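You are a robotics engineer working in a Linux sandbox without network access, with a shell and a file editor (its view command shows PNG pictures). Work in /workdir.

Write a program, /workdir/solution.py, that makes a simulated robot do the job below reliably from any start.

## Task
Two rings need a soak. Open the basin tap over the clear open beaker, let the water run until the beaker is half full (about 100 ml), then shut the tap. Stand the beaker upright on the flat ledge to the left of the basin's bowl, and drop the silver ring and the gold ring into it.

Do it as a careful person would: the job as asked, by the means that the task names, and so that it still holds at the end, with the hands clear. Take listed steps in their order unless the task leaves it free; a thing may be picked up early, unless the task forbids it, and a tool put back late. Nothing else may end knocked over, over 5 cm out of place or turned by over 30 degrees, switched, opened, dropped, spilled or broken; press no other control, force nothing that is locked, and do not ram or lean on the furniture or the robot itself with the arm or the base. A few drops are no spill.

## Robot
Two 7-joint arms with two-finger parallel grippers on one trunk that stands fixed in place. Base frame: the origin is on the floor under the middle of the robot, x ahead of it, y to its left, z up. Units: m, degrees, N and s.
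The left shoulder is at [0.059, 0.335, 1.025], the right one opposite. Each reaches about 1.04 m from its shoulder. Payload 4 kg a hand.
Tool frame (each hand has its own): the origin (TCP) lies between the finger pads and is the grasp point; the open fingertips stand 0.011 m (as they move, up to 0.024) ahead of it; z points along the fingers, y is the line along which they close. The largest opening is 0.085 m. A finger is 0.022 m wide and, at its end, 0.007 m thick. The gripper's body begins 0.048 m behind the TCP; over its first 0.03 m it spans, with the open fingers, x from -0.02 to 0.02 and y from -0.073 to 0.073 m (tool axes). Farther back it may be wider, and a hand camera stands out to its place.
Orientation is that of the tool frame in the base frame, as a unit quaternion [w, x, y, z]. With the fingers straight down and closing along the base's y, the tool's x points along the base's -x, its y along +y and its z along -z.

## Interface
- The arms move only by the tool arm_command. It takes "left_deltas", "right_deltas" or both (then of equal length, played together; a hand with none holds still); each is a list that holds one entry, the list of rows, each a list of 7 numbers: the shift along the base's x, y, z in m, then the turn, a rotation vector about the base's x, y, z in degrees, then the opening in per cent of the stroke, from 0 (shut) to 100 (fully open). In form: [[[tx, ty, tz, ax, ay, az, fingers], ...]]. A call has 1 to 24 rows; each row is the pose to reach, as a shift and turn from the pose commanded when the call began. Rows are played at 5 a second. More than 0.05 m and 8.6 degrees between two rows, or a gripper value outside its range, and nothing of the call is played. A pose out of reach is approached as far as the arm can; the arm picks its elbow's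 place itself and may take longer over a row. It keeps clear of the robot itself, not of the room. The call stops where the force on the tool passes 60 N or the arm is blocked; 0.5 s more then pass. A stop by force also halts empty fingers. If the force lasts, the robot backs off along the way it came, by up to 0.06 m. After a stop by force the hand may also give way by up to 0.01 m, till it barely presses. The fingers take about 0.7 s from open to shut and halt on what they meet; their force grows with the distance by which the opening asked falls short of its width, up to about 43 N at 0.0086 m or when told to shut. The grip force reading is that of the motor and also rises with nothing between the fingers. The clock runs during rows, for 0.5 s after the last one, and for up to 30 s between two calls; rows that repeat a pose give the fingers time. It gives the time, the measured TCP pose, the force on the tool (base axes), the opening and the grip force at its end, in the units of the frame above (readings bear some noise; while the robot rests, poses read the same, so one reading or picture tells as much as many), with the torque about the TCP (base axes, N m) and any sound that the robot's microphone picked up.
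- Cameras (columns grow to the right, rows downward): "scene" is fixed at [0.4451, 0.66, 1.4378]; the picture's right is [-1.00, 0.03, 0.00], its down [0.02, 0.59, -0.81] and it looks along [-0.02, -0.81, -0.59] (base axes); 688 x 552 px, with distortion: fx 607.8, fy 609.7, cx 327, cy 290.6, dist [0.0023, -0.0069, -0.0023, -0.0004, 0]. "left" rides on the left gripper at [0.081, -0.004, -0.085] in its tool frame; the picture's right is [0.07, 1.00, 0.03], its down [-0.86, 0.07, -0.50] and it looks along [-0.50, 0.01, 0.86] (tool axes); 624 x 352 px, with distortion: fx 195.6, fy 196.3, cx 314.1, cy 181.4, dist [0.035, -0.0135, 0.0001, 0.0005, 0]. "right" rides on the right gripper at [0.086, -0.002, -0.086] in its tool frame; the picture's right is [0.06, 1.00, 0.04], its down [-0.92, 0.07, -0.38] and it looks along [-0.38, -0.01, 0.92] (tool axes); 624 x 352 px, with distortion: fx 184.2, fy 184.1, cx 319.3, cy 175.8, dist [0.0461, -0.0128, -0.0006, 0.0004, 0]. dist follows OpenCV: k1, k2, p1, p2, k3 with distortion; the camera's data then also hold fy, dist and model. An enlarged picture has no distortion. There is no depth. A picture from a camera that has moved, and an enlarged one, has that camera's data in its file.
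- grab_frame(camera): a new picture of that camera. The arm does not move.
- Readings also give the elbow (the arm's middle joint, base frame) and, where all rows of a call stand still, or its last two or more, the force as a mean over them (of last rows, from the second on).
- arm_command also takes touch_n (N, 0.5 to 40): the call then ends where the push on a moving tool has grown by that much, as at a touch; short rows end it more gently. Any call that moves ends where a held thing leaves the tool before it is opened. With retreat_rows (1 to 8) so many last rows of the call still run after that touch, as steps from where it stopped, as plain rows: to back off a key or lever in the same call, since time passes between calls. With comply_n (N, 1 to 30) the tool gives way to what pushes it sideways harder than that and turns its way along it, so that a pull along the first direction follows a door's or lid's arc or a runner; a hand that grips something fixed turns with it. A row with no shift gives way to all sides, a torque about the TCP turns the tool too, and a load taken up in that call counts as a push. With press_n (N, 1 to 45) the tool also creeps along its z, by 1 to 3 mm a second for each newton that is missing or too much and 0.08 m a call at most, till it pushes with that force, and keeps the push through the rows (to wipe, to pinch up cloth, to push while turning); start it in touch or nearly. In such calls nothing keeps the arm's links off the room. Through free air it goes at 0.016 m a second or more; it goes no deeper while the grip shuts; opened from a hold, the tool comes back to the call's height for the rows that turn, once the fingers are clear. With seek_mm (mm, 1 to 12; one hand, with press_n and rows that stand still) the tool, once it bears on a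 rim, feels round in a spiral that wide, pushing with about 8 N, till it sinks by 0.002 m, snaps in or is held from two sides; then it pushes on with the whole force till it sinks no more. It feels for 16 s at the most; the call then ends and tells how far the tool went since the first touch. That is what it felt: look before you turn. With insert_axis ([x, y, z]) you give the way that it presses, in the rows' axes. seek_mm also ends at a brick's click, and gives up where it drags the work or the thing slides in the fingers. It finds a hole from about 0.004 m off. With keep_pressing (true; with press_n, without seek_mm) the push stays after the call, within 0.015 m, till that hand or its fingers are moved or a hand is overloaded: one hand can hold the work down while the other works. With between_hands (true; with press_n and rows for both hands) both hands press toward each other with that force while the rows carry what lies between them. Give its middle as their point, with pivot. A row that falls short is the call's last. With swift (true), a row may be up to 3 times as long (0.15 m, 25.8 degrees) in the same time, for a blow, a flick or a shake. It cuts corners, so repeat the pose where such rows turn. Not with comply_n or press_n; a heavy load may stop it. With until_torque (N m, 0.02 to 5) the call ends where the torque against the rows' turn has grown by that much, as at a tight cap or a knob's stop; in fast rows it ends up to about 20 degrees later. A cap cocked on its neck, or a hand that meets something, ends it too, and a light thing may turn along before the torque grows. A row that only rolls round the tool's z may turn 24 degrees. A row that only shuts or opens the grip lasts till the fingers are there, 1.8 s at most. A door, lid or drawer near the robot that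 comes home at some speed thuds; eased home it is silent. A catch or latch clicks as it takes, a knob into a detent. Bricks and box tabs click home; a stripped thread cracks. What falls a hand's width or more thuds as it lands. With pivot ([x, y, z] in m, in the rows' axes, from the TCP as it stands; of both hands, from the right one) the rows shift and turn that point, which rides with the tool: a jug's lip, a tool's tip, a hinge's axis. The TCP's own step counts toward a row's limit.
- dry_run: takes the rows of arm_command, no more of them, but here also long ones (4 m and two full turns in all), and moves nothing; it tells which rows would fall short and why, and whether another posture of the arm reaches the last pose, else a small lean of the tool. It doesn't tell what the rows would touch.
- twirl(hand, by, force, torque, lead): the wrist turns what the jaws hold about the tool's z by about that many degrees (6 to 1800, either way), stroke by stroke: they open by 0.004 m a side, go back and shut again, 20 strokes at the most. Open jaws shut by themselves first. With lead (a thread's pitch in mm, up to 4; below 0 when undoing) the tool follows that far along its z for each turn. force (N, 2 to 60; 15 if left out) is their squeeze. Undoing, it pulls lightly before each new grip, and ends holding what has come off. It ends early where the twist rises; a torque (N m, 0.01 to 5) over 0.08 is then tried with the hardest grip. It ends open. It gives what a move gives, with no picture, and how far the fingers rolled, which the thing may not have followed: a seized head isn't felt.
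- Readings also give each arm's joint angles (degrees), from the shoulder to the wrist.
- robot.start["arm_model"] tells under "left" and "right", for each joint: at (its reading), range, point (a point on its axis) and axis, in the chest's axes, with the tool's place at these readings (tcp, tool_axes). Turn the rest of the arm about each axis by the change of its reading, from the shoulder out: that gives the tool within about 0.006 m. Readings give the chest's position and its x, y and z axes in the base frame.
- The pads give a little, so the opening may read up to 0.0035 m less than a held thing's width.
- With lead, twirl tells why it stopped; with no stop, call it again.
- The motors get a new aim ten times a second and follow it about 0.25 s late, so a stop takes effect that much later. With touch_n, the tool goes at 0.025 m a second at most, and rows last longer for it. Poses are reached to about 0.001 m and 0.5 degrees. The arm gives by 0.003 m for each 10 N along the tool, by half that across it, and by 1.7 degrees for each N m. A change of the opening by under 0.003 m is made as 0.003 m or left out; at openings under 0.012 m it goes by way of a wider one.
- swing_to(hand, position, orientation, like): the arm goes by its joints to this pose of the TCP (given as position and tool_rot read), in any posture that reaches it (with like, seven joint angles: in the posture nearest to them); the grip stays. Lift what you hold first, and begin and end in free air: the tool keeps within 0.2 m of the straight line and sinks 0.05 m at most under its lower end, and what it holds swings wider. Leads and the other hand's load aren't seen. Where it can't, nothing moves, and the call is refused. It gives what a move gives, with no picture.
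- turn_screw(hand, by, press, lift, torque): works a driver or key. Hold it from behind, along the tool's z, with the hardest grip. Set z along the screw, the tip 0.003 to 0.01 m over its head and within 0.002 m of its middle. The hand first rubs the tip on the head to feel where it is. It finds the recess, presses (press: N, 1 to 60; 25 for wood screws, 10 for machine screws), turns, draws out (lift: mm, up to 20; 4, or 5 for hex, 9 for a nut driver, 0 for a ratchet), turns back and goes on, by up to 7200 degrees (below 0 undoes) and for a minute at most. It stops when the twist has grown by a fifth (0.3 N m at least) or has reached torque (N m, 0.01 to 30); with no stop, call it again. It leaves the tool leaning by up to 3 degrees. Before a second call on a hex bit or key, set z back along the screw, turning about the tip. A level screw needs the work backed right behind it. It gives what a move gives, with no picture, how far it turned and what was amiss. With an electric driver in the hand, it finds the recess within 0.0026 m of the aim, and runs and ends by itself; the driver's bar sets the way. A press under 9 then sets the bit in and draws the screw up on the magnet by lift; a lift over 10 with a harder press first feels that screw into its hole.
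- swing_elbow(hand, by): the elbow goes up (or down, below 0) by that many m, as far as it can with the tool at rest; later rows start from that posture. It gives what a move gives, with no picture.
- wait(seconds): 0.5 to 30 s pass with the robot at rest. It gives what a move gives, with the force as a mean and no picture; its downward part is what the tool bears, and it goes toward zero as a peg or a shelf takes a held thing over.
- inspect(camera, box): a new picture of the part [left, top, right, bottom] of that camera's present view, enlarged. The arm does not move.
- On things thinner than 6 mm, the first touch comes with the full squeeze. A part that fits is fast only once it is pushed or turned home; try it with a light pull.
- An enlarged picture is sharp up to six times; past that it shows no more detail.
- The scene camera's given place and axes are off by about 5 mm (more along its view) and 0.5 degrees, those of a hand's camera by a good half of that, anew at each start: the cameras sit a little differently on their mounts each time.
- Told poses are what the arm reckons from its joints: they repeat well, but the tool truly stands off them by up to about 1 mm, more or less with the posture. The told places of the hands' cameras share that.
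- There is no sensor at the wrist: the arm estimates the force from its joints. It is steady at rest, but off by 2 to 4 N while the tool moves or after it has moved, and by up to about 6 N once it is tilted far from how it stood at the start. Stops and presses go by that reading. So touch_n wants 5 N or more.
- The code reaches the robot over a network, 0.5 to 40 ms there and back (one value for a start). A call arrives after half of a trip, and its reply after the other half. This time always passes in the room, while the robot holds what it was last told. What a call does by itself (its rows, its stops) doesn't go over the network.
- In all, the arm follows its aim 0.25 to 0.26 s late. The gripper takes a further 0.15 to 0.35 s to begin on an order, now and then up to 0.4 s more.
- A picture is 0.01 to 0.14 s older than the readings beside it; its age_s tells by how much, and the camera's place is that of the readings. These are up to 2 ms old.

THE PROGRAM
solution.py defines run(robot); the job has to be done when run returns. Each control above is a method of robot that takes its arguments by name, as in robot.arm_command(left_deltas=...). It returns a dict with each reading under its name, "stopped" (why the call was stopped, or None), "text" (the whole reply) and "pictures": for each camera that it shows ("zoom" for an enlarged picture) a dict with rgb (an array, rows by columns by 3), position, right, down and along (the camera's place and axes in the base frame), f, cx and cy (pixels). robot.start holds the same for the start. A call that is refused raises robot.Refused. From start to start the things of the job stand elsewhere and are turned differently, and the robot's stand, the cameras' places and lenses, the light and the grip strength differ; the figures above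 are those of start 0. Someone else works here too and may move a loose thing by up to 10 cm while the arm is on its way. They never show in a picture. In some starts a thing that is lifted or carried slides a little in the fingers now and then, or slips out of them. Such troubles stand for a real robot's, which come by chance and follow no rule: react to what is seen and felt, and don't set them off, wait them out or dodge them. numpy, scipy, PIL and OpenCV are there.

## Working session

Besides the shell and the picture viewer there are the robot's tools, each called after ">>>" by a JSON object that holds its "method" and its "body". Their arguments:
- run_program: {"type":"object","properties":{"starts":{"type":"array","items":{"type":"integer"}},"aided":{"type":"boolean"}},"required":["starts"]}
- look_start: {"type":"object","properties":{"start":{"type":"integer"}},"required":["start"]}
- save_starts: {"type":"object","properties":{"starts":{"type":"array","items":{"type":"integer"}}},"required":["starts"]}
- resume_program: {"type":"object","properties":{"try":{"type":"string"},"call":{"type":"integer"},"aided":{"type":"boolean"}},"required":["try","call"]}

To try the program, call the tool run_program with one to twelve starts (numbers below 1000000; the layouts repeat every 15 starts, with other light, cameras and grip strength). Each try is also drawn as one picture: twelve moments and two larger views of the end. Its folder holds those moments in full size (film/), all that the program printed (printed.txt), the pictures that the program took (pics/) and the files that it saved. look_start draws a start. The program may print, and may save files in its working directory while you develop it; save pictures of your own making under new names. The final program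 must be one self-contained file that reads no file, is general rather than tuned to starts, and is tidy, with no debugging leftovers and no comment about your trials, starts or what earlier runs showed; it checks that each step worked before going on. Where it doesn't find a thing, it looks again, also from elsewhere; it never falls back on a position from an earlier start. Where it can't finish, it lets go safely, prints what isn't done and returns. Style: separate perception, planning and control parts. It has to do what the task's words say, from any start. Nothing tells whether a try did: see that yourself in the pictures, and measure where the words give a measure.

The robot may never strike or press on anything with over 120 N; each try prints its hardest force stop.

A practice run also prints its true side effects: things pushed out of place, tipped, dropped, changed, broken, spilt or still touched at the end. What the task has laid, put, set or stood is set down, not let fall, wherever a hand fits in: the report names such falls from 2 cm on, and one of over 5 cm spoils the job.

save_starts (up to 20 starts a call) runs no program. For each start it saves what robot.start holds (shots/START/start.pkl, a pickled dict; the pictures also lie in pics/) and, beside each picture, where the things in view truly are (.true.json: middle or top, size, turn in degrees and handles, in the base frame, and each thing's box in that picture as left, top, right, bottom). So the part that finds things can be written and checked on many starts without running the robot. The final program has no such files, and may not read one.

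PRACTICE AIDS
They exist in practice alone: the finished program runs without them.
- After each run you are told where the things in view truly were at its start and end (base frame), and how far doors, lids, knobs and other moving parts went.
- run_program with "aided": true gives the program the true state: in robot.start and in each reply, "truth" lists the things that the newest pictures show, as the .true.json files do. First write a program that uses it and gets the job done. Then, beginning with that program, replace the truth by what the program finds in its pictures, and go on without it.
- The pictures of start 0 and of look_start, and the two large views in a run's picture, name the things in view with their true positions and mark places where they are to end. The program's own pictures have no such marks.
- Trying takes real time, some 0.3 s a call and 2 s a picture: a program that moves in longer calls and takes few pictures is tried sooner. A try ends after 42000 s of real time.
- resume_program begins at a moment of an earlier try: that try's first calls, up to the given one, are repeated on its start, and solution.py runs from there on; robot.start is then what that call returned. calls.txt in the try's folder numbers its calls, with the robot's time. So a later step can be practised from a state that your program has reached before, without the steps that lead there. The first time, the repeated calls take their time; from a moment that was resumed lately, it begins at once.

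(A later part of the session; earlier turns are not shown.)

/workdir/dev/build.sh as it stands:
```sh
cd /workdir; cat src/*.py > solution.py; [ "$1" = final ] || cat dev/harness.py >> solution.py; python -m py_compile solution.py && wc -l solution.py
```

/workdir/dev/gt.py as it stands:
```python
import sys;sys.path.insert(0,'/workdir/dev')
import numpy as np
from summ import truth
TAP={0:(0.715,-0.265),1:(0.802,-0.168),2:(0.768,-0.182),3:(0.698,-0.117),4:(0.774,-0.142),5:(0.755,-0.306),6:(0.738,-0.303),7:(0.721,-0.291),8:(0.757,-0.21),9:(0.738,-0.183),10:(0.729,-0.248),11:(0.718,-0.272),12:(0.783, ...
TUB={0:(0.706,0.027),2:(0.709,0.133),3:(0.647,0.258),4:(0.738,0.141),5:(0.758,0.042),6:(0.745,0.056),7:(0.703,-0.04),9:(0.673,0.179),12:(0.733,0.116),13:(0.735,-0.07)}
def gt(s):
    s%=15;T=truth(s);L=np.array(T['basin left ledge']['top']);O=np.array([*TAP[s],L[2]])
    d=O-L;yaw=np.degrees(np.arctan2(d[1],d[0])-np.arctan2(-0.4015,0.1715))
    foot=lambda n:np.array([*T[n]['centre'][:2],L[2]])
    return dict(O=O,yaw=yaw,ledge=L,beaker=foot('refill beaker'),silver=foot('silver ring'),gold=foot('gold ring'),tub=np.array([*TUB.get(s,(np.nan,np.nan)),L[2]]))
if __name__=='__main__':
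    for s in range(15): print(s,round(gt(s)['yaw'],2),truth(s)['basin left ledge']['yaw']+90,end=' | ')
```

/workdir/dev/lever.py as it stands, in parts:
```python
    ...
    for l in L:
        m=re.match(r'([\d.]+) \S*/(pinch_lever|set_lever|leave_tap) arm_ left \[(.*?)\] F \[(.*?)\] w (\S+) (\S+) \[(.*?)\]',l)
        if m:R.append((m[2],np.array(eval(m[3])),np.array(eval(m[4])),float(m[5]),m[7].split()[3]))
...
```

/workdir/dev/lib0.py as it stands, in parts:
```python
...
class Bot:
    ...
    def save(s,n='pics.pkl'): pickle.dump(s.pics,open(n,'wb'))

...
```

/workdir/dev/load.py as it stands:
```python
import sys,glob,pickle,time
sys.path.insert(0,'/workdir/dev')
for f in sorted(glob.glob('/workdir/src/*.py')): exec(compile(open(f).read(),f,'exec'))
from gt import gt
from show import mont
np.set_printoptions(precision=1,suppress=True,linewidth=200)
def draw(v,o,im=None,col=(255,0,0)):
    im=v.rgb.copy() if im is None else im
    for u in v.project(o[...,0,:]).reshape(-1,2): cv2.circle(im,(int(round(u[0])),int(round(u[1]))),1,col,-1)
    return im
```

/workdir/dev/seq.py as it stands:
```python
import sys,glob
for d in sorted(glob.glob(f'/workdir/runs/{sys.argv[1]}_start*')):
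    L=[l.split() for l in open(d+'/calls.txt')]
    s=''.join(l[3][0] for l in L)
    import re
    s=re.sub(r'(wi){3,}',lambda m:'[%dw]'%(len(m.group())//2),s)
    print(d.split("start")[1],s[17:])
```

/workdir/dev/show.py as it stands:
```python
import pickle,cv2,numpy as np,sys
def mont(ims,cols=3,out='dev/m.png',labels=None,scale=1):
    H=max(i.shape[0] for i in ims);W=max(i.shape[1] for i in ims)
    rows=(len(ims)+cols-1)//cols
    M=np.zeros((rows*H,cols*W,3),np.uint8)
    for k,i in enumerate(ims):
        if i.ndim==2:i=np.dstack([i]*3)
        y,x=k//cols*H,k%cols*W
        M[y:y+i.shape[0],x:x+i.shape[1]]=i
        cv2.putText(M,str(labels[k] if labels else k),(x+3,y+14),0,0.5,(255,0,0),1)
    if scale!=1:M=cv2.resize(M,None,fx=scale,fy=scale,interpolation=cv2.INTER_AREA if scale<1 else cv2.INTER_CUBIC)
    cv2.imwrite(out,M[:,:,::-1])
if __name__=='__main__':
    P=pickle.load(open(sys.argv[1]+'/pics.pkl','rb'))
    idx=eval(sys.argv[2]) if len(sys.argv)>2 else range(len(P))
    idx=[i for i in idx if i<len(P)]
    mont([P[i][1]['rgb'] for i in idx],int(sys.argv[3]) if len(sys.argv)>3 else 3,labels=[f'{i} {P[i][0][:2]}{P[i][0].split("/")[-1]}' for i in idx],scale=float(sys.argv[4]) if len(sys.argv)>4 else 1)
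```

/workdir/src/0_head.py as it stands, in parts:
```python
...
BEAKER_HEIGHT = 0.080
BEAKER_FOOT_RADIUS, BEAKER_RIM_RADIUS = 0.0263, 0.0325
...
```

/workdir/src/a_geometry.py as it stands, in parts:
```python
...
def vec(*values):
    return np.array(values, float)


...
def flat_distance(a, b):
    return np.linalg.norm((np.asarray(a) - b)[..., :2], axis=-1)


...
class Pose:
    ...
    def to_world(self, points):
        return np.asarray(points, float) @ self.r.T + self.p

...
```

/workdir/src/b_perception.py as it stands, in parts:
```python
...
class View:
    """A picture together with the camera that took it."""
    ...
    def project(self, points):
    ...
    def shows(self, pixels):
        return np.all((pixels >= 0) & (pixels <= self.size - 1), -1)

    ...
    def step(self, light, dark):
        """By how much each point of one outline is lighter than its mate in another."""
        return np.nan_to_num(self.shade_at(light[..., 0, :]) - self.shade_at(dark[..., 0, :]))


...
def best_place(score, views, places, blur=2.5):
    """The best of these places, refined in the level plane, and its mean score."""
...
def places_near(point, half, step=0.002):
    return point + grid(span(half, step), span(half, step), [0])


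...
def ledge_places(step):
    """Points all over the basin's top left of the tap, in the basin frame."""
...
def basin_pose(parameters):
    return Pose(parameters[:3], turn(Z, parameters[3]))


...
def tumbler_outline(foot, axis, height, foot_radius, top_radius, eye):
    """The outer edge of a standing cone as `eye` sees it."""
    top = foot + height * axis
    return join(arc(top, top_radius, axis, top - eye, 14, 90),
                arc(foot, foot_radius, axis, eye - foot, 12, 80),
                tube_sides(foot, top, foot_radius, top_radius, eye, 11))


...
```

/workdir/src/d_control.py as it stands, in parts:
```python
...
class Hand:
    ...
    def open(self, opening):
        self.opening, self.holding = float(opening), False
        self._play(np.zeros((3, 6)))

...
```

```bash
cd /workdir && sh dev/build.sh final; short() { sed -E 's/\[ *-?[0-9]+( +-?[0-9]+){6}\]//; s/cpu [0-9.]+//; s/arm_ left//; s/do\/_stand_first\///; s/drop_ring\///; s/stopped in row ([0-9]+) \(left hand\): the (held thing left|force on)[^[]*/STOP row \1 \2 /' | cut -c1-175; }
for s in 79 83 87; do echo == $s; grep -v "   >\|PIC\|arm_ right" runs/019_start$s/log.txt | grep -B5 -A1 "left the tool" | short; done; echo == 64;  grep -v "   >\|PIC\|arm_ right" runs/018_start64/log.txt | grep -B3 "left the tool" | short
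echo; grep -c "left the tool" runs/0{0[4-9],1[0-4]}_start*/log.txt 2>/dev/null | awk -F: '{n++; s+=$2} END{print n" earlier logged runs, slips: "s}'
```

```text
1271 solution.py
== 79
205.0 take_ring/close_in  [0.5168, 0.3157, 0.881] F [0.7, -0.5, 0.6] w 0.0423 0.0    
205.9 take_ring/pinch_ring  [0.5165, 0.3161, 0.8623] F [0.7, 0.4, 1.2] w 0.0423 0.0    
209.1 take_ring/pinch_ring  [0.5169, 0.3169, 0.8512] F [-0.2, 1.5, 1.5] w 0.0423 0.0   STOP row 13 force on ["stopped in row 13 (left hand): the force on the tool changed by a
209.8 take_ring/pinch_ring  [0.517, 0.317, 0.8545] F [0.2, 1.4, -0.2] w 0.0423 0.2    
211.5 take_ring/pinch_ring/<genexpr>  [0.5171, 0.3171, 0.8545] F [0.05, 1.42, 0.15] w 0.0223 21.3    
213.4 release_ring_over_beaker/raise_left_hand  [0.5177, 0.3166, 0.926] F [-0.2, -0.9, 0.8] w 0.0161 0.0   STOP row 7 held thing left ['stopped in row 7 (left hand): the held 
215.5 raise_left_hand  [0.5179, 0.3167, 0.9982] F [0.8, -0.8, -1.0] w 0.0161 0.1    
== 83
212.9 take_ring/pinch_ring  [0.519, 0.2485, 0.8679] F [-0.3, -0.7, -0.2] w 0.0425 0.1    
216.4 take_ring/pinch_ring  [0.5193, 0.2489, 0.8562] F [-0.3, 0.8, 0.0] w 0.0425 0.0   STOP row 15 force on ["stopped in row 15 (left hand): the force on the tool changed by a
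217.2 take_ring/pinch_ring  [0.5193, 0.249, 0.8585] F [0.7, 0.6, -0.8] w 0.0425 0.0    
218.9 take_ring/pinch_ring/<genexpr>  [0.5193, 0.2489, 0.8585] F [0.7, 0.61, -0.82] w 0.0164 0.1    
220.4 take_ring/pinch_ring/<genexpr>  [0.5193, 0.2489, 0.8586] F [0.61, 0.6, -0.74] w 0.0082 43.1    
221.9 release_ring_over_beaker/raise_left_hand  [0.5191, 0.2492, 0.9221] F [-0.3, 0.3, -2.2] w 0.0 31.2   STOP row 6 held thing left ['stopped in row 6 (left hand): the held t
224.1 raise_left_hand  [0.5188, 0.2491, 1.0037] F [-0.1, -0.8, -2.1] w 0.0 31.3    
== 87
200.1 take_ring/pinch_ring  [0.5178, 0.3088, 0.8533] F [1.4, 0.3, -0.1] w 0.042 0.1    
203.3 take_ring/pinch_ring  [0.5172, 0.308, 0.8425] F [-0.6, -0.5, 0.7] w 0.042 0.0   STOP row 13 force on ["stopped in row 13 (left hand): the force on the tool changed by as
204.0 take_ring/pinch_ring  [0.5183, 0.3079, 0.8456] F [0.5, -0.4, -0.2] w 0.042 0.0    
205.7 take_ring/pinch_ring/<genexpr>  [0.5174, 0.3081, 0.8451] F [0.57, -0.07, -0.22] w 0.0224 26.4    
208.2 release_ring_over_beaker/raise_left_hand  [0.518, 0.3083, 0.944] F [0.4, 1.1, -1.5] w 0.0224 25.7    
211.9 release_ring_over_beaker  [0.5613, 0.2096, 0.9423] F [-0.7, 0.8, 0.2] w 0.0256 0.0   STOP row 10 held thing left ['heard: thud', 'stopped in row 10 (left hand): the held
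212.9 release_ring_over_beaker wait right [0.5341, -0.0532, 0.9389] F [1.32, -0.28, -3.78] w 0.0852 0.0  ('LF', [-0.15, 0.6, 0.14])  ['heard: thud, thud']
== 64
367.7 _do/take_ring/pinch_ring  [0.6988, 0.2278, 0.8559] F [-0.9, 0.4, 1.3] w 0.0419 0.0    
369.4 _do/take_ring/pinch_ring  [0.6989, 0.2278, 0.8558] F [-0.76, 0.42, 1.28] w 0.0212 37.6    
372.8 _do/raise_left_hand  [0.6984, 0.2286, 0.9966] F [-0.5, 2.1, -3.0] w 0.0212 37.9    
377.9 _do/put  [0.5796, 0.3222, 0.9956] F [0.7, 1.6, 0.2] w 0.0 27.9   STOP row 24 held thing left ['heard: thud', 'stopped in row 24 (left hand): the held thing left the tool

39 earlier logged runs, slips: 0
```

```bash
cd /workdir && grep -c "practice\|_Spy\|pickle" solution.py; tail -12 solution.py; cp solution.py dev/solution_final.py
```

```text
0


def run(robot):
    job = Job(robot)
    try:
        job.do()
    except (Unfinished, robot.Refused) as trouble:
        print(f"Stopping, because {trouble}.")
        job.let_go()
    for step, words in STEPS.items():
        if step in job.to_do:
            print(f"Not done: {words}.")
```

>>> {"method": "run_program", "body": {"starts": [150,151,152,153,154,155,156,158,159,161,162,164]}}

```text
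start 150: the program ran to its end; ended at 237 s after 171 calls; force stops 0; side effects: none; picture: runs/020_start150/film.png
truly, at the start (base frame, m): refill beaker middle [0.551, 0.053, 0.867], turned 6.0 degrees; basin left ledge top [0.569, 0.147, 0.827], turned -94.0 degrees; silver ring middle [0.521, 0.214, 0.831], turned -87.0 degrees; gold ring middle [0.565, 0.174, 0.831], turned -87.0 degrees; black tub lid middle [0.706, 0.027, 0.943], turned -94.0 degrees; hanging caddy middle [0.77, 0.389, 1.21], turned -94.0 degrees; ribbed black tub middle [0.706, 0.027, 0.881], turned -94.0 degrees; basin tap middle [0.685, -0.249, 0.932], turned to -0.0 degrees (shut 0.0, open 28.0)
truly, at the end (base frame, m): refill beaker middle [0.565, 0.087, 0.867], turned 6.0 degrees; basin left ledge top [0.569, 0.147, 0.827], turned -94.0 degrees; gold ring middle [0.555, 0.088, 0.841], turned -100.0 degrees; basin tap middle [0.684, -0.25, 0.932], turned to -0.0 degrees (shut 0.0, open 28.0); tooth mug middle [0.73, -0.159, 0.88], turned -111.0 degrees; basin tap heat control middle [0.715, -0.265, 0.913], turned to -23.3 degrees (shut -45.0, open 45.0); black tub lid middle [0.706, 0.027, 0.943], turned -94.0 degrees; ribbed black tub middle [0.706, 0.027, 0.881], turned -94.0 degrees; basin plug middle [0.698, -0.322, 0.838], turned -51.0 degrees; hanging caddy middle [0.77, 0.389, 1.21], turned -94.0 degrees; soap dispenser pump middle [0.649, -0.463, 0.989], slid to -0.0 (shut 0.0, open 0.013); soap dispenser middle [0.648, -0.475, 0.898], turned 175.0 degrees
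truly, parts that move: basin tap turns from 0 (shut) to 28 (open) degrees: -0 at the start, -0 to 3 on the way, -0 at the end; basin tap heat control turns from -45 (shut) to 45 (open) degrees: -24 at the start, -24 to -23.1 on the way, -23.3 at the end; soap dispenser pump slides from 0 (shut) to 13 (open) mm: -0 at the start, -0 to -0 on the way, -0 at the end

start 151: the program ran to its end; ended at 208 s after 146 calls; force stops 0; side effects: none; picture: runs/020_start151/film.png
truly, at the start (base frame, m): refill beaker middle [0.592, 0.13, 0.879], turned 11.0 degrees; basin left ledge top [0.592, 0.215, 0.839], turned -85.0 degrees; silver ring middle [0.555, 0.263, 0.843], turned -53.0 degrees; gold ring middle [0.638, 0.291, 0.843], turned -79.0 degrees; basin tap middle [0.769, -0.157, 0.944], turned to -0.0 degrees (shut 0.0, open 28.0); tooth mug middle [0.765, -0.043, 0.892], turned -118.0 degrees; basin tap heat control middle [0.802, -0.168, 0.925], turned to -24.0 degrees (shut -45.0, open 45.0); black tub lid middle [0.754, 0.108, 0.955], turned -69.0 degrees; soap dispenser pump middle [0.826, -0.312, 1.001], slid to -0.0 (shut 0.0, open 0.013); ribbed black tub middle [0.754, 0.108, 0.893], turned -69.0 degrees
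truly, at the end (base frame, m): refill beaker middle [0.613, 0.157, 0.879], turned 11.0 degrees; basin left ledge top [0.592, 0.215, 0.839], turned -85.0 degrees; gold ring middle [0.603, 0.171, 0.854], turned -148.0 degrees; tooth mug middle [0.765, -0.043, 0.892], turned -118.0 degrees; basin tap middle [0.769, -0.157, 0.944], turned to -0.0 degrees (shut 0.0, open 28.0); basin tap heat control middle [0.802, -0.168, 0.925], turned to -24.7 degrees (shut -45.0, open 45.0); black tub lid middle [0.754, 0.108, 0.955], turned -69.0 degrees; ribbed black tub middle [0.754, 0.108, 0.893], turned -69.0 degrees; basin plug middle [0.805, -0.236, 0.85], turned -143.0 degrees; soap dispenser pump middle [0.826, -0.312, 1.001], slid to -0.0 (shut 0.0, open 0.013); hanging caddy middle [0.751, 0.486, 1.222], turned -85.0 degrees; soap dispenser middle [0.822, -0.322, 0.91], turned 156.0 degrees
truly, parts that move: basin tap turns from 0 (shut) to 28 (open) degrees: -0 at the start, -0 to 3.3 on the way, -0 at the end; basin tap heat control turns from -45 (shut) to 45 (open) degrees: -24 at the start, -24.7 to -24 on the way, -24.7 at the end; soap dispenser pump slides from 0 (shut) to 13 (open) mm: -0 at the start, -0 to -0 on the way, -0 at the end

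start 152: the program ran to its end; ended at 219 s after 152 calls; force stops 0; side effects: none; picture: runs/020_start152/film.png
truly, at the start (base frame, m): refill beaker middle [0.591, 0.173, 0.876], turned 178.0 degrees; basin left ledge top [0.549, 0.197, 0.836], turned -83.0 degrees; silver ring middle [0.494, 0.201, 0.84], turned 78.0 degrees; gold ring middle [0.594, 0.285, 0.84], turned -93.0 degrees; basin tap middle [0.735, -0.172, 0.941], turned to -0.0 degrees (shut 0.0, open 28.0); tooth mug middle [0.739, -0.063, 0.888], turned -63.0 degrees; basin tap heat control middle [0.768, -0.182, 0.922], turned to -24.0 degrees (shut -45.0, open 45.0); black tub lid middle [0.709, 0.133, 0.952], turned -92.0 degrees; hanging caddy middle [0.701, 0.472, 1.219], turned -83.0 degrees; ribbed black tub middle [0.709, 0.133, 0.89], turned -92.0 degrees; soap dispenser pump middle [0.796, -0.32, 0.998], slid to -0.0 (shut 0.0, open 0.013); basin plug middle [0.767, -0.239, 0.847], turned -56.0 degrees
truly, at the end (base frame, m): refill beaker middle [0.572, 0.139, 0.876], turned -163.0 degrees; basin left ledge top [0.549, 0.197, 0.836], turned -83.0 degrees; gold ring middle [0.564, 0.13, 0.849], turned -97.0 degrees; basin tap middle [0.735, -0.172, 0.941], turned to -0.0 degrees (shut 0.0, open 28.0); tooth mug middle [0.739, -0.063, 0.888], turned -63.0 degrees; basin tap heat control middle [0.768, -0.182, 0.922], turned to -23.9 degrees (shut -45.0, open 45.0); black tub lid middle [0.709, 0.133, 0.952], turned -92.0 degrees; ribbed black tub middle [0.709, 0.133, 0.89], turned -92.0 degrees; basin plug middle [0.767, -0.239, 0.847], turned -56.0 degrees; soap dispenser pump middle [0.796, -0.32, 0.998], slid to -0.0 (shut 0.0, open 0.013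); hanging caddy middle [0.701, 0.472, 1.219], turned -83.0 degrees; soap dispenser middle [0.798, -0.331, 0.906], turned -165.0 degrees
truly, parts that move: basin tap turns from 0 (shut) to 28 (open) degrees: -0 at the start, -0 to 3.4 on the way, -0 at the end; basin tap heat control turns from -45 (shut) to 45 (open) degrees: -24 at the start, -24.1 to -23.9 on the way, -23.9 at the end; soap dispenser pump slides from 0 (shut) to 13 (open) mm: -0 at the start, -0 to -0 on the way, -0 at the end

start 153: the program ran to its end; ended at 252 s after 180 calls; force stops 0; side effects: none; picture: runs/020_start153/film.png
truly, at the start (base frame, m): refill beaker middle [0.547, 0.175, 0.864], turned -72.0 degrees; basin left ledge top [0.489, 0.267, 0.824], turned -85.0 degrees; silver ring middle [0.456, 0.342, 0.828], turned 2.0 degrees; gold ring middle [0.536, 0.281, 0.828], turned -139.0 degrees; basin tap middle [0.665, -0.106, 0.929], turned to -0.0 degrees (shut 0.0, open 28.0); basin tap heat control middle [0.698, -0.117, 0.91], turned to -24.0 degrees (shut -45.0, open 45.0); tooth mug middle [0.649, 0.019, 0.876], turned -93.0 degrees; soap dispenser pump middle [0.664, -0.304, 0.986], slid to -0.0 (shut 0.0, open 0.013); basin plug middle [0.682, -0.197, 0.835], turned -85.0 degrees; soap dispenser middle [0.673, -0.311, 0.894], turned -130.0 degrees; hanging caddy middle [0.65, 0.538, 1.207], turned -85.0 degrees; black tub lid middle [0.647, 0.258, 0.94], turned -57.0 degrees; ribbed black tub middle [0.647, 0.258, 0.878], turned -57.0 degrees
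truly, at the end (base frame, m): refill beaker middle [0.467, 0.204, 0.864], turned -62.0 degrees; basin left ledge top [0.489, 0.267, 0.824], turned -85.0 degrees; gold ring middle [0.466, 0.211, 0.84], turned -136.0 degrees; tooth mug middle [0.649, 0.019, 0.876], turned -93.0 degrees; basin tap middle [0.665, -0.106, 0.929], turned to -0.0 degrees (shut 0.0, open 28.0); basin tap heat control middle [0.698, -0.117, 0.91], turned to -24.8 degrees (shut -45.0, open 45.0); basin plug middle [0.682, -0.197, 0.835], turned -85.0 degrees; black tub lid middle [0.647, 0.258, 0.94], turned -57.0 degrees; ribbed black tub middle [0.647, 0.258, 0.878], turned -57.0 degrees; soap dispenser middle [0.673, -0.311, 0.894], turned -130.0 degrees
truly, parts that move: basin tap turns from 0 (shut) to 28 (open) degrees: -0 at the start, -0 to 2.4 on the way, -0 at the end; basin tap heat control turns from -45 (shut) to 45 (open) degrees: -24 at the start, -24.9 to -24 on the way, -24.8 at the end; soap dispenser pump slides from 0 (shut) to 13 (open) mm: -0 at the start, -0 to -0 on the way, -0 at the end

start 154: the program ran to its end; ended at 214 s after 152 calls; force stops 0; side effects: none; picture: runs/020_start154/film.png
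truly, at the start (base frame, m): refill beaker middle [0.615, 0.176, 0.869], turned 51.0 degrees; basin left ledge top [0.577, 0.248, 0.829], turned -86.0 degrees; silver ring middle [0.555, 0.35, 0.833], turned 16.0 degrees; gold ring middle [0.65, 0.287, 0.833], turned 57.0 degrees; basin tap middle [0.742, -0.13, 0.934], turned to -0.0 degrees (shut 0.0, open 28.0); basin tap heat control middle [0.774, -0.142, 0.915], turned to -24.0 degrees (shut -45.0, open 45.0); tooth mug middle [0.764, -0.026, 0.881], turned -40.0 degrees; black tub lid middle [0.738, 0.141, 0.945], turned -114.0 degrees; soap dispenser pump middle [0.754, -0.318, 0.991], slid to -0.0 (shut 0.0, open 0.013); ribbed black tub middle [0.738, 0.141, 0.883], turned -114.0 degrees; basin plug middle [0.754, -0.214, 0.84], turned -132.0 degrees; soap dispenser middle [0.754, -0.329, 0.899], turned -177.0 degrees
truly, at the end (base frame, m): refill beaker middle [0.562, 0.226, 0.869], turned 89.0 degrees; basin left ledge top [0.577, 0.248, 0.829], turned -86.0 degrees; gold ring middle [0.556, 0.233, 0.837], turned 145.0 degrees; basin tap middle [0.741, -0.131, 0.934], turned to -0.0 degrees (shut 0.0, open 28.0); tooth mug middle [0.764, -0.026, 0.881], turned -40.0 degrees; basin tap heat control middle [0.774, -0.142, 0.915], turned to -23.0 degrees (shut -45.0, open 45.0); black tub lid middle [0.738, 0.141, 0.945], turned -114.0 degrees; ribbed black tub middle [0.738, 0.141, 0.883], turned -114.0 degrees; basin plug middle [0.754, -0.214, 0.84], turned -132.0 degrees; soap dispenser pump middle [0.754, -0.318, 0.991], slid to -0.0 (shut 0.0, open 0.013); hanging caddy middle [0.746, 0.514, 1.212], turned -86.0 degrees; soap dispenser middle [0.754, -0.329, 0.899], turned -177.0 degrees
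truly, parts that move: basin tap turns from 0 (shut) to 28 (open) degrees: -0 at the start, -0 to 2.9 on the way, -0 at the end; basin tap heat control turns from -45 (shut) to 45 (open) degrees: -24 at the start, -24 to -22.9 on the way, -23 at the end; soap dispenser pump slides from 0 (shut) to 13 (open) mm: -0 at the start, -0 to -0 on the way, -0 at the end

start 155: the program ran to its end; ended at 242 s after 174 calls; force stops 0; side effects: none; picture: runs/020_start155/film.png
truly, at the start (base frame, m): refill beaker middle [0.581, 0.052, 0.865], turned -150.0 degrees; basin left ledge top [0.622, 0.111, 0.825], turned -95.0 degrees; silver ring middle [0.558, 0.183, 0.829], turned 109.0 degrees; gold ring middle [0.684, 0.183, 0.829], turned -144.0 degrees; basin tap middle [0.725, -0.289, 0.93], turned to -0.0 degrees (shut 0.0, open 28.0); black tub lid middle [0.758, 0.042, 0.941], turned -84.0 degrees; basin tap heat control middle [0.755, -0.306, 0.911], turned to -24.0 degrees (shut -45.0, open 45.0); tooth mug middle [0.752, -0.147, 0.877], turned -61.0 degrees; ribbed black tub middle [0.758, 0.042, 0.879], turned -84.0 degrees
truly, at the end (base frame, m): refill beaker middle [0.618, 0.071, 0.865], turned -155.0 degrees; basin left ledge top [0.622, 0.111, 0.825], turned -95.0 degrees; gold ring middle [0.611, 0.059, 0.841], turned 153.0 degrees; basin tap middle [0.726, -0.289, 0.93], turned to -0.0 degrees (shut 0.0, open 28.0); tooth mug middle [0.752, -0.147, 0.877], turned -61.0 degrees; basin tap heat control middle [0.755, -0.306, 0.911], turned to -24.7 degrees (shut -45.0, open 45.0); basin plug middle [0.734, -0.358, 0.836], turned -114.0 degrees; black tub lid middle [0.758, 0.042, 0.941], turned -84.0 degrees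; ribbed black tub middle [0.758, 0.042, 0.879], turned -84.0 degrees; hanging caddy middle [0.829, 0.347, 1.208], turned -95.0 degrees; soap dispenser pump middle [0.704, -0.524, 0.987], slid to -0.0 (shut 0.0, open 0.013); soap dispenser middle [0.715, -0.528, 0.895], turned -113.0 degrees
truly, parts that move: basin tap turns from 0 (shut) to 28 (open) degrees: -0 at the start, -0 to 2.9 on the way, -0 at the end; basin tap heat control turns from -45 (shut) to 45 (open) degrees: -24 at the start, -24.7 to -24 on the way, -24.7 at the end; soap dispenser pump slides from 0 (shut) to 13 (open) mm: -0 at the start, -0 to -0 on the way, -0 at the end

start 156: the program ran to its end; ended at 215 s after 154 calls; force stops 0; side effects: none; picture: runs/020_start156/film.png
truly, at the start (base frame, m): refill beaker middle [0.613, 0.032, 0.867], turned -58.0 degrees; basin left ledge top [0.597, 0.11, 0.827], turned -94.0 degrees; silver ring middle [0.53, 0.168, 0.831], turned 10.0 degrees; gold ring middle [0.609, 0.195, 0.831], turned -86.0 degrees; basin tap middle [0.708, -0.287, 0.932], turned to -0.0 degrees (shut 0.0, open 28.0); basin tap heat control middle [0.738, -0.303, 0.913], turned to -24.0 degrees (shut -45.0, open 45.0); tooth mug middle [0.736, -0.139, 0.88], turned -81.0 degrees; soap dispenser pump middle [0.729, -0.46, 0.989], slid to -0.0 (shut 0.0, open 0.013); basin plug middle [0.716, -0.357, 0.838], turned -54.0 degrees
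truly, at the end (base frame, m): refill beaker middle [0.612, 0.089, 0.867], turned -68.0 degrees; basin left ledge top [0.597, 0.11, 0.827], turned -94.0 degrees; gold ring middle [0.602, 0.088, 0.835], turned -57.0 degrees; basin tap middle [0.708, -0.287, 0.932], turned to -0.0 degrees (shut 0.0, open 28.0); tooth mug middle [0.736, -0.139, 0.88], turned -81.0 degrees; basin tap heat control middle [0.738, -0.303, 0.913], turned to -23.8 degrees (shut -45.0, open 45.0); basin plug middle [0.716, -0.357, 0.838], turned -54.0 degrees; black tub lid middle [0.745, 0.056, 0.943], turned -85.0 degrees; ribbed black tub middle [0.745, 0.056, 0.882], turned -85.0 degrees; hanging caddy middle [0.8, 0.35, 1.211], turned -94.0 degrees; soap dispenser pump middle [0.729, -0.46, 0.989], slid to -0.0 (shut 0.0, open 0.013); soap dispenser middle [0.735, -0.47, 0.898], turned -149.0 degrees
truly, parts that move: basin tap turns from 0 (shut) to 28 (open) degrees: -0 at the start, -0 to 2.9 on the way, -0 at the end; basin tap heat control turns from -45 (shut) to 45 (open) degrees: -24 at the start, -24 to -23.7 on the way, -23.8 at the end; soap dispenser pump slides from 0 (shut) to 13 (open) mm: -0 at the start, -0 to -0 on the way, -0 at the end

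start 158: the program ran to its end; ended at 213 s after 153 calls; force stops 0; side effects: none; picture: runs/020_start158/film.png
truly, at the start (base frame, m): refill beaker middle [0.562, 0.086, 0.874], turned -171.0 degrees; basin left ledge top [0.585, 0.191, 0.834], turned -90.0 degrees; silver ring middle [0.531, 0.272, 0.838], turned -71.0 degrees; gold ring middle [0.576, 0.298, 0.838], turned 11.0 degrees; black tub lid middle [0.722, 0.107, 0.95], turned -36.0 degrees; ribbed black tub middle [0.722, 0.107, 0.888], turned -36.0 degrees; hanging caddy middle [0.769, 0.446, 1.217], turned -90.0 degrees
truly, at the end (base frame, m): refill beaker middle [0.585, 0.171, 0.874], turned -170.0 degrees; basin left ledge top [0.585, 0.191, 0.834], turned -90.0 degrees; gold ring middle [0.587, 0.177, 0.847], turned 3.0 degrees; tooth mug middle [0.721, -0.053, 0.886], turned -120.0 degrees; basin tap middle [0.726, -0.197, 0.939], turned to -0.0 degrees (shut 0.0, open 28.0); basin tap heat control middle [0.757, -0.211, 0.92], turned to -24.1 degrees (shut -45.0, open 45.0); black tub lid middle [0.722, 0.107, 0.95], turned -36.0 degrees; ribbed black tub middle [0.722, 0.107, 0.888], turned -36.0 degrees; basin plug middle [0.745, -0.284, 0.845], turned -41.0 degrees; hanging caddy middle [0.769, 0.446, 1.217], turned -90.0 degrees; soap dispenser pump middle [0.747, -0.402, 0.996], slid to -0.0 (shut 0.0, open 0.013); soap dispenser middle [0.752, -0.412, 0.904], turned -155.0 degrees
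truly, parts that move: basin tap turns from 0 (shut) to 28 (open) degrees: -0 at the start, -0 to 3.1 on the way, -0 at the end; basin tap heat control turns from -45 (shut) to 45 (open) degrees: -24 at the start, -24.2 to -24 on the way, -24.1 at the end; soap dispenser pump slides from 0 (shut) to 13 (open) mm: -0 at the start, -0 to -0 on the way, -0 at the end

start 159: the program ran to its end; ended at 231 s after 165 calls; force stops 0; side effects: none; picture: runs/020_start159/film.png
truly, at the start (base frame, m): refill beaker middle [0.52, 0.127, 0.861], turned 21.0 degrees; basin left ledge top [0.523, 0.198, 0.821], turned -84.0 degrees; silver ring middle [0.473, 0.285, 0.825], turned -167.0 degrees; gold ring middle [0.526, 0.248, 0.825], turned -135.0 degrees; basin tap middle [0.705, -0.173, 0.926], turned to -0.0 degrees (shut 0.0, open 28.0); basin tap heat control middle [0.738, -0.183, 0.907], turned to -24.0 degrees (shut -45.0, open 45.0); tooth mug middle [0.739, -0.091, 0.873], turned -29.0 degrees; hanging caddy middle [0.68, 0.471, 1.204], turned -84.0 degrees; black tub lid middle [0.673, 0.179, 0.937], turned -39.0 degrees; soap dispenser pump middle [0.735, -0.399, 0.983], slid to -0.0 (shut 0.0, open 0.013); basin plug middle [0.74, -0.252, 0.832], turned -48.0 degrees; ribbed black tub middle [0.673, 0.179, 0.875], turned -39.0 degrees
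truly, at the end (base frame, m): refill beaker middle [0.527, 0.158, 0.861], turned 25.0 degrees; basin left ledge top [0.523, 0.198, 0.821], turned -84.0 degrees; gold ring middle [0.52, 0.147, 0.835], turned -146.0 degrees; basin tap middle [0.705, -0.173, 0.926], turned to -0.0 degrees (shut 0.0, open 28.0); tooth mug middle [0.739, -0.091, 0.873], turned -29.0 degrees; basin tap heat control middle [0.738, -0.183, 0.907], turned to -23.2 degrees (shut -45.0, open 45.0); black tub lid middle [0.673, 0.179, 0.937], turned -39.0 degrees; basin plug middle [0.74, -0.252, 0.832], turned -48.0 degrees; ribbed black tub middle [0.673, 0.179, 0.875], turned -39.0 degrees; hanging caddy middle [0.68, 0.471, 1.204], turned -84.0 degrees
truly, parts that move: basin tap turns from 0 (shut) to 28 (open) degrees: -0 at the start, -0 to 3.1 on the way, -0 at the end; basin tap heat control turns from -45 (shut) to 45 (open) degrees: -24 at the start, -24 to -23.1 on the way, -23.2 at the end; soap dispenser pump slides from 0 (shut) to 13 (open) mm: -0 at the start, -0 to -0 on the way, -0 at the end

start 161: the program ran to its end; ended at 217 s after 155 calls; force stops 0; side effects: none; picture: runs/020_start161/film.png
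truly, at the start (base frame, m): refill beaker middle [0.626, 0.125, 0.875], turned -104.0 degrees; basin left ledge top [0.592, 0.147, 0.835], turned -97.0 degrees; silver ring middle [0.603, 0.255, 0.839], turned -89.0 degrees; gold ring middle [0.648, 0.222, 0.839], turned -72.0 degrees; basin tap middle [0.688, -0.255, 0.94], turned to -0.0 degrees (shut 0.0, open 28.0); black tub lid middle [0.741, 0.037, 0.951], turned -77.0 degrees; basin tap heat control middle [0.717, -0.272, 0.921], turned to -24.0 degrees (shut -45.0, open 45.0); tooth mug middle [0.745, -0.12, 0.887], turned -84.0 degrees; ribbed black tub middle [0.741, 0.037, 0.889], turned -77.0 degrees; soap dispenser pump middle [0.655, -0.447, 0.997], slid to -0.0 (shut 0.0, open 0.013); hanging caddy middle [0.805, 0.379, 1.218], turned -97.0 degrees
truly, at the end (base frame, m): refill beaker middle [0.576, 0.129, 0.875], turned -96.0 degrees; basin left ledge top [0.592, 0.147, 0.835], turned -97.0 degrees; gold ring middle [0.577, 0.116, 0.85], turned 100.0 degrees; basin tap middle [0.688, -0.255, 0.94], turned to -0.0 degrees (shut 0.0, open 28.0); tooth mug middle [0.745, -0.12, 0.887], turned -84.0 degrees; basin tap heat control middle [0.717, -0.272, 0.921], turned to -23.4 degrees (shut -45.0, open 45.0); black tub lid middle [0.741, 0.037, 0.951], turned -77.0 degrees; ribbed black tub middle [0.741, 0.037, 0.889], turned -77.0 degrees; basin plug middle [0.708, -0.334, 0.846], turned -106.0 degrees; soap dispenser pump middle [0.655, -0.447, 0.997], slid to -0.0 (shut 0.0, open 0.013); hanging caddy middle [0.805, 0.379, 1.218], turned -97.0 degrees; soap dispenser middle [0.654, -0.458, 0.905], turned 174.0 degrees
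truly, parts that move: basin tap turns from 0 (shut) to 28 (open) degrees: -0 at the start, -0 to 3 on the way, -0 at the end; basin tap heat control turns from -45 (shut) to 45 (open) degrees: -24 at the start, -24 to -23.4 on the way, -23.4 at the end; soap dispenser pump slides from 0 (shut) to 13 (open) mm: -0 at the start, -0 to -0 on the way, -0 at the end

start 162: the program ran to its end; ended at 211 s after 151 calls; force stops 0; side effects: none; picture: runs/020_start162/film.png
truly, at the start (base frame, m): refill beaker middle [0.546, 0.13, 0.86], turned 75.0 degrees; basin left ledge top [0.581, 0.233, 0.82], turned -86.0 degrees; silver ring middle [0.508, 0.294, 0.824], turned 157.0 degrees; gold ring middle [0.65, 0.279, 0.824], turned -41.0 degrees; hanging caddy middle [0.746, 0.501, 1.203], turned -86.0 degrees; black tub lid middle [0.733, 0.116, 0.936], turned -53.0 degrees; ribbed black tub middle [0.733, 0.116, 0.874], turned -53.0 degrees; basin tap middle [0.751, -0.143, 0.925], turned to -0.0 degrees (shut 0.0, open 28.0)
truly, at the end (base frame, m): refill beaker middle [0.566, 0.211, 0.86], turned 68.0 degrees; basin left ledge top [0.581, 0.233, 0.82], turned -86.0 degrees; gold ring middle [0.575, 0.207, 0.828], turned 27.0 degrees; basin tap middle [0.751, -0.142, 0.925], turned to 0.0 degrees (shut 0.0, open 28.0); black tub lid middle [0.733, 0.116, 0.936], turned -53.0 degrees; tooth mug middle [0.787, -0.049, 0.873], turned -82.0 degrees; basin tap heat control middle [0.783, -0.154, 0.906], turned to -25.2 degrees (shut -45.0, open 45.0); ribbed black tub middle [0.733, 0.116, 0.874], turned -53.0 degrees; basin plug middle [0.769, -0.214, 0.831], turned -95.0 degrees; soap dispenser pump middle [0.752, -0.345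, 0.982], slid to -0.0 (shut 0.0, open 0.013); hanging caddy middle [0.746, 0.501, 1.203], turned -86.0 degrees; soap dispenser middle [0.758, -0.354, 0.891], turned -149.0 degrees
truly, parts that move: basin tap turns from 0 (shut) to 28 (open) degrees: -0 at the start, -0 to 3 on the way, 0 at the end; basin tap heat control turns from -45 (shut) to 45 (open) degrees: -24 at the start, -25.2 to -24 on the way, -25.2 at the end; soap dispenser pump slides from 0 (shut) to 13 (open) mm: -0 at the start, -0 to -0 on the way, -0 at the end

start 164: the program ran to its end; ended at 70 s after 47 calls; force stops 0; side effects: none; picture: runs/020_start164/film.png
truly, at the start (base frame, m): refill beaker middle [0.559, 0.196, 0.861], turned -146.0 degrees; basin left ledge top [0.544, 0.222, 0.821], turned -84.0 degrees; silver ring middle [0.51, 0.278, 0.825], turned -159.0 degrees; gold ring middle [0.565, 0.282, 0.825], turned 66.0 degrees; basin tap middle [0.723, -0.15, 0.926], turned to -0.0 degrees (shut 0.0, open 28.0); basin tap heat control middle [0.756, -0.161, 0.907], turned to -24.0 degrees (shut -45.0, open 45.0); soap dispenser pump middle [0.771, -0.296, 0.983], slid to -0.0 (shut 0.0, open 0.013); tooth mug middle [0.728, 0.042, 0.873], turned -28.0 degrees; hanging caddy middle [0.702, 0.494, 1.204], turned -84.0 degrees; black tub lid middle [0.687, 0.217, 0.937], turned -98.0 degrees; basin plug middle [0.752, -0.219, 0.832], turned -72.0 degrees; soap dispenser middle [0.772, -0.307, 0.891], turned -176.0 degrees
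truly, at the end (base frame, m): refill beaker middle [0.508, 0.159, 0.861], turned -147.0 degrees; basin left ledge top [0.544, 0.222, 0.821], turned -84.0 degrees; silver ring middle [0.51, 0.278, 0.825], turned -159.0 degrees; gold ring middle [0.565, 0.282, 0.825], turned 66.0 degrees; black tub lid middle [0.687, 0.217, 0.937], turned -98.0 degrees; ribbed black tub middle [0.687, 0.217, 0.875], turned -98.0 degrees; tooth mug middle [0.728, 0.042, 0.873], turned -28.0 degrees; basin tap middle [0.723, -0.15, 0.926], turned to -0.0 degrees (shut 0.0, open 28.0); hanging caddy middle [0.702, 0.494, 1.204], turned -84.0 degrees; basin tap heat control middle [0.756, -0.161, 0.907], turned to -24.0 degrees (shut -45.0, open 45.0)
truly, parts that move: basin tap turns from 0 (shut) to 28 (open) degrees: -0 at the start, -0 to -0 on the way, -0 at the end; basin tap heat control turns from -45 (shut) to 45 (open) degrees: -24 at the start, -24 to -24 on the way, -24 at the end; soap dispenser pump slides from 0 (shut) to 13 (open) mm: -0 at the start, -0 to -0 on the way, -0 at the end
Stopping, because the beaker could not be gripped.
Not done: half-filling the beaker.
Not done: standing the beaker on the ledge.
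Not done: dropping in the silver ring.
Not done: dropping in the gold ring.
```

```bash
cd /workdir && python dev/seq.py 020; sed -n 18,47p runs/020_start164/calls.txt | tr '\n' ';'; echo; python - <<'E'
from PIL import Image, ImageDraw
import glob
P=sorted(glob.glob('runs/020_start164/pics/*_zoom.png'))[6:];print([p[-12:-9] for p in P])
W,H=400,226
M=Image.new('RGB',(W*3,H*2))
for c,p in enumerate(P[:6]):
    im=Image.open(p).convert('RGB'); im.thumbnail((W,W))
    ImageDraw.Draw(im).text((3,3),p[-12:-9],fill=(255,0,0))
    M.paste(im,(c%3*W,c//3*H))
M.save('dev/m2.png')
E
```

```text
150 aaiaiaiaaaiaiaiaiaiiaiaaaaa[4w]a[11w]aiawiaaaaaiaiaiaiaiaaaaaaiaiaiggaaiaiaaaiaiggaaiaiaaaaaaiaiiaaaiaaaiaiggaaiaiaaaaaaiaiiaaaiaaaai
151 aaiaiaiaaaiaiaiaiaiiaiaaaaa[9w]aiawiaaaaaiaiaiaiaiaaaaaaiaiaiggaaiaiaaaaaaiaiiaaaiaaaiaiggaaiaiaaaaaaaiaiiaaaiaaaai
152 aaiaiaaiaiaiaaaiaiaiaiaiiaiaaaaa[10w]aiawiaaaaaiaiaiaiaiaaaaaaiaiaiggaaiaiaaaaaaiaiiaaaiaaaiaiggaaiaiaaaaaaiaiiaaaiaaaai
153 aaiaiaiaaaiaiaiaiaiiaiaaaaa[19w]aiawiaaaaaiaiaiaiaiaaaaaaiaiaiggaaiaiaaaiaiggaaiaiaaaaaaaiaiiaaaiaaaiaiggaaaiaiaaaaaaiaiiaaaiaaaai
154 aaiaiaiaaaiaiaiaiaiiaiaaaaa[11w]aiawiaaaaaiaiaiaaiaiaaaaaaiaiaiggaaiaiaaaaaaaiaiiaaaiaaaiaiggaaiaiaaaaaaaiaiiaaaiaaaai
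155 aaiaiaiaaaiaiaiaiaiiaiaaaaa[12w]aiawiaaaaaiaiaiaiaiaaaaaaiaiaiggaaiaiaaaaaaiaiiaaaiaaaiaiggaaiaiaaaaaaaaaiaiaiggaaiaiaaaaaaaaiaiiaaaiaaaai
156 aaiaiaiaaaiaiaiaiaiiaiaaaaa[13w]aiawiaaaaaiaiaiaiaiaaaaaaiaiaiggaaiaiaaaaaaiaiiaaaiaaaiaiggaaiaiaaaaaaaiaiiaaaiaaaai
158 aaiaiaiaaaiaiaiaiaiiaiaaaaa[12w]aiawiaaaaaiaiaiaaiaiaaaaaaiaiaiggaaiaiaaaaaaaiaiiaaaiaaaiaiggaaiaiaaaaaaiaiiaaaiaaaai
159 aaiaiaiaaaiaiaiaiaiiaiaaaaa[12w]aiawiaaaaaiaiaiaiaiaaaaaaiaiaiggaaiaiaaaiaiggaaiaiaaaaaaaiaiiaaaiaaaiaiggaaiaiaaaaaaiaiiaaaiaaaai
161 aaiaiaiaaaiaiaiaiaiiaiaaaaa[13w]aiawiaaaaaiaiaiaaiaiaaaaaaiaiaiggaaiaiaaaaaaiaiiaaaiaaaiaiggaaiaiaaaaaaaiaiiaaaiaaaai
162 aaiaiaiaaaiaiaiaiaiiaiaaaaa[11w]aiawiaaaaaiaiaiaaiaiaaaaaaiaiaiggaaiaiaaaaaaiaiiaaaiaaaiaiggaaiaiaaaaaaaiaiiaaaiaaaai
164 aaiiaiaaiaiaaiiaiaaiiaiaaiiaia
18 40.7 s arm_command;19 41.4 s arm_command;20 41.4 s inspect;21 42.0 s inspect;22 44.8 s arm_command;23 44.8 s inspect;24 45.6 s arm_command;25 47.9 s arm_command;26 47.9 s inspect;27 51.1 s arm_command;28 51.1 s inspect;29 51.9 s arm_command;30 54.6 s arm_command;31 54.6 s inspect;32 55.1 s inspect;33 57.5 s arm_command;34 57.5 s inspect;35 58.3 s arm_command;36 60.2 s arm_command;37 60.2 s inspect;38 60.7 s inspect;39 63.2 s arm_command;40 63.2 s inspect;41 64.1 s arm_command;42 66.0 s arm_command;43 66.0 s inspect;44 66.5 s inspect;45 69.6 s arm_command;46 69.6 s inspect;47 70.4 s arm_command;
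['024', '025', '028', '031', '034', '037', '038', '041', '044', '045', '048', '051', '052', '055']
```

View /workdir/dev/m2.png

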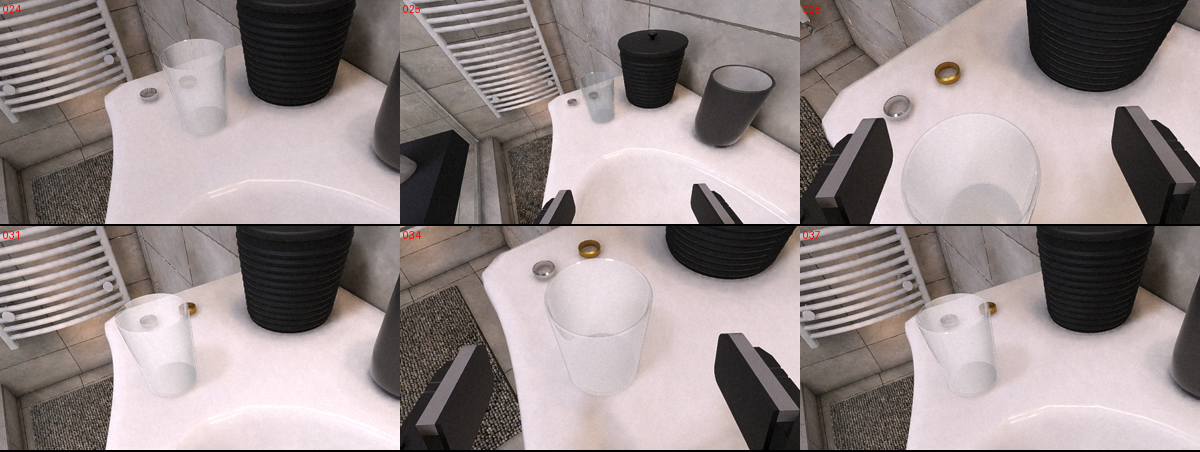

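```bash
cd /workdir && cat > dev/b1.py <<'E'
# collects views of the standing beaker with its true foot -> dev/beakers.pkl
exec(open('/workdir/dev/load.py').read())
import json
S=[]
for d in sorted(glob.glob('/workdir/runs/01[1289]_start*')+glob.glob('/workdir/runs/02[1-9]_start*')):
    try: P=pickle.load(open(d+'/pics.pkl','rb'))
    except Exception: continue
    k=0
    for i,(n,p) in enumerate(P):
        if n[0]!='r' or not n.endswith(('locate_beaker','still_there')) or not p['truth']: continue
        T=p['truth'];T=T if isinstance(T,list) else sum(T.values(),[]);t=[t for t in T if 'beaker' in t['name']]
        k+='take_beaker' not in n
        if t and k<2: S.append((d[14:]+':%d'%i,'still' in n,vec(*t[0]['centre'][:2],p['basin'][2]),p['basin'],{a:p[a] for a in p if a!='truth'}))
        if d.endswith('start29'): B=p['basin']
for n in '024 025 031 034 037 038 041 044 045 048 051 052 055'.split():
    q='/workdir/runs/020_start164/pics/%s_zoom'%n;p=json.load(open(q+'.json'));p['rgb']=cv2.imread(q+'.png')[...,::-1].copy();p['corr']=0
    S.append(('164:'+n,n in('034','041','048','055'),vec(.559,.196,.821) if n<'028' else vec(.508,.159,.821),B,p))
pickle.dump(S,open('/workdir/dev/beakers.pkl','wb'));print(len(S))
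E
cat > dev/b2.py <<'E'
exec(open('/workdir/dev/load.py').read())
from multiprocessing import Pool
S=pickle.load(open('/workdir/dev/beakers.pkl','rb'))
def parts(view,foot):
    o=lambda g:tumbler_outline(foot,Z,BEAKER_HEIGHT,BEAKER_FOOT_RADIUS+g,BEAKER_RIM_RADIUS+g,view.eye)
    st=view.step(o(.003),o(-.005))[...,0];dm=.5*np.where(np.abs(st)<.45,np.clip(st/.08,-1,1),0).mean()
    return dm,np.median(st)
def job(k):
    n,close,f,B,p=S[k];v=View(p,p['corr'])
    g,s=best_place(beaker_score,[v],places_near(f,.015,.001))
    pl=basin_pose(B).to_world(ledge_places(.003))
    h,w=best_place(beaker_score,[v],pl[flat_distance(pl,f)>.02])
    a,_=best_place(beaker_score,[v],pl)
    return s,flat_distance(g,f)*1000,w if flat_distance(h,f)>.012 else 0,flat_distance(a,f)*1000,*parts(v,g),v.shows(v.project(f+vec([0,0,0],[0,0,.08]))).all()
if __name__=='__main__':
    with Pool(8) as p: A=np.array(p.map(job,range(len(S))))
    np.set_printoptions(precision=2,suppress=True)
    K=[k for k in np.argsort(A[:,0]) if A[k,-1]]
    print('score err false globalerr dim step')
    for k in K[:int(sys.argv[1])]: print(S[k][0],'close' if S[k][1] else 'far',A[k,:-1])
    print('score pct',np.percentile(A[K,0],[25,50,75]),'false top',np.sort(A[:,2])[-8:],'step pct',np.percentile(A[K,5],[25,50,75]),'err pct',np.percentile(A[K,1],[50,90,100]))
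E
python dev/b1.py && timeout 550 python dev/b2.py 20
```

```text
117
score err false globalerr dim step
164:048 close [0.36 2.9  0.3  2.91 0.02 0.01]
164:055 close [0.38 2.86 0.28 3.06 0.02 0.01]
164:034 close [0.4  2.85 0.25 2.89 0.02 0.01]
164:024 far [0.44 6.52 0.35 6.08 0.17 0.04]
164:041 close [0.45 3.03 0.2  3.1  0.1  0.01]
164:044 far [0.49 6.73 0.42 6.1  0.19 0.05]
164:051 far [0.5  5.5  0.43 5.44 0.19 0.06]
164:037 far [0.53 5.09 0.44 4.58 0.22 0.06]
164:031 far [0.54 5.09 0.42 4.62 0.21 0.05]
011_start21:9 close [0.61 2.34 0.36 2.3  0.3  0.09]
011_start24:10 close [0.62 1.76 0.28 4.24 0.27 0.05]
011_start24:9 close [0.67 1.85 0.29 1.86 0.28 0.06]
012_start32:12 close [0.69 0.48 0.35 2.99 0.32 0.07]
011_start21:12 close [0.71 3.14 0.31 3.1  0.4  0.08]
011_start20:12 close [0.72 3.42 0.3  3.44 0.39 0.09]
012_start32:11 close [0.74 0.45 0.31 3.   0.31 0.07]
012_start23:39 far [0.74 0.93 0.41 2.18 0.25 0.25]
011_start23:45 far [0.75 1.35 0.38 1.06 0.26 0.26]
019_start80:10 close [0.75 2.8  0.29 2.78 0.32 0.07]
012_start21:10 close [0.79 1.53 0.36 1.46 0.37 0.09]
score pct [0.8  0.87 0.94] false top [0.47 0.51 0.56 0.56 0.57 0.57 0.58 0.58] step pct [0.1  0.16 0.21] err pct [2.2  3.69 6.73]
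```

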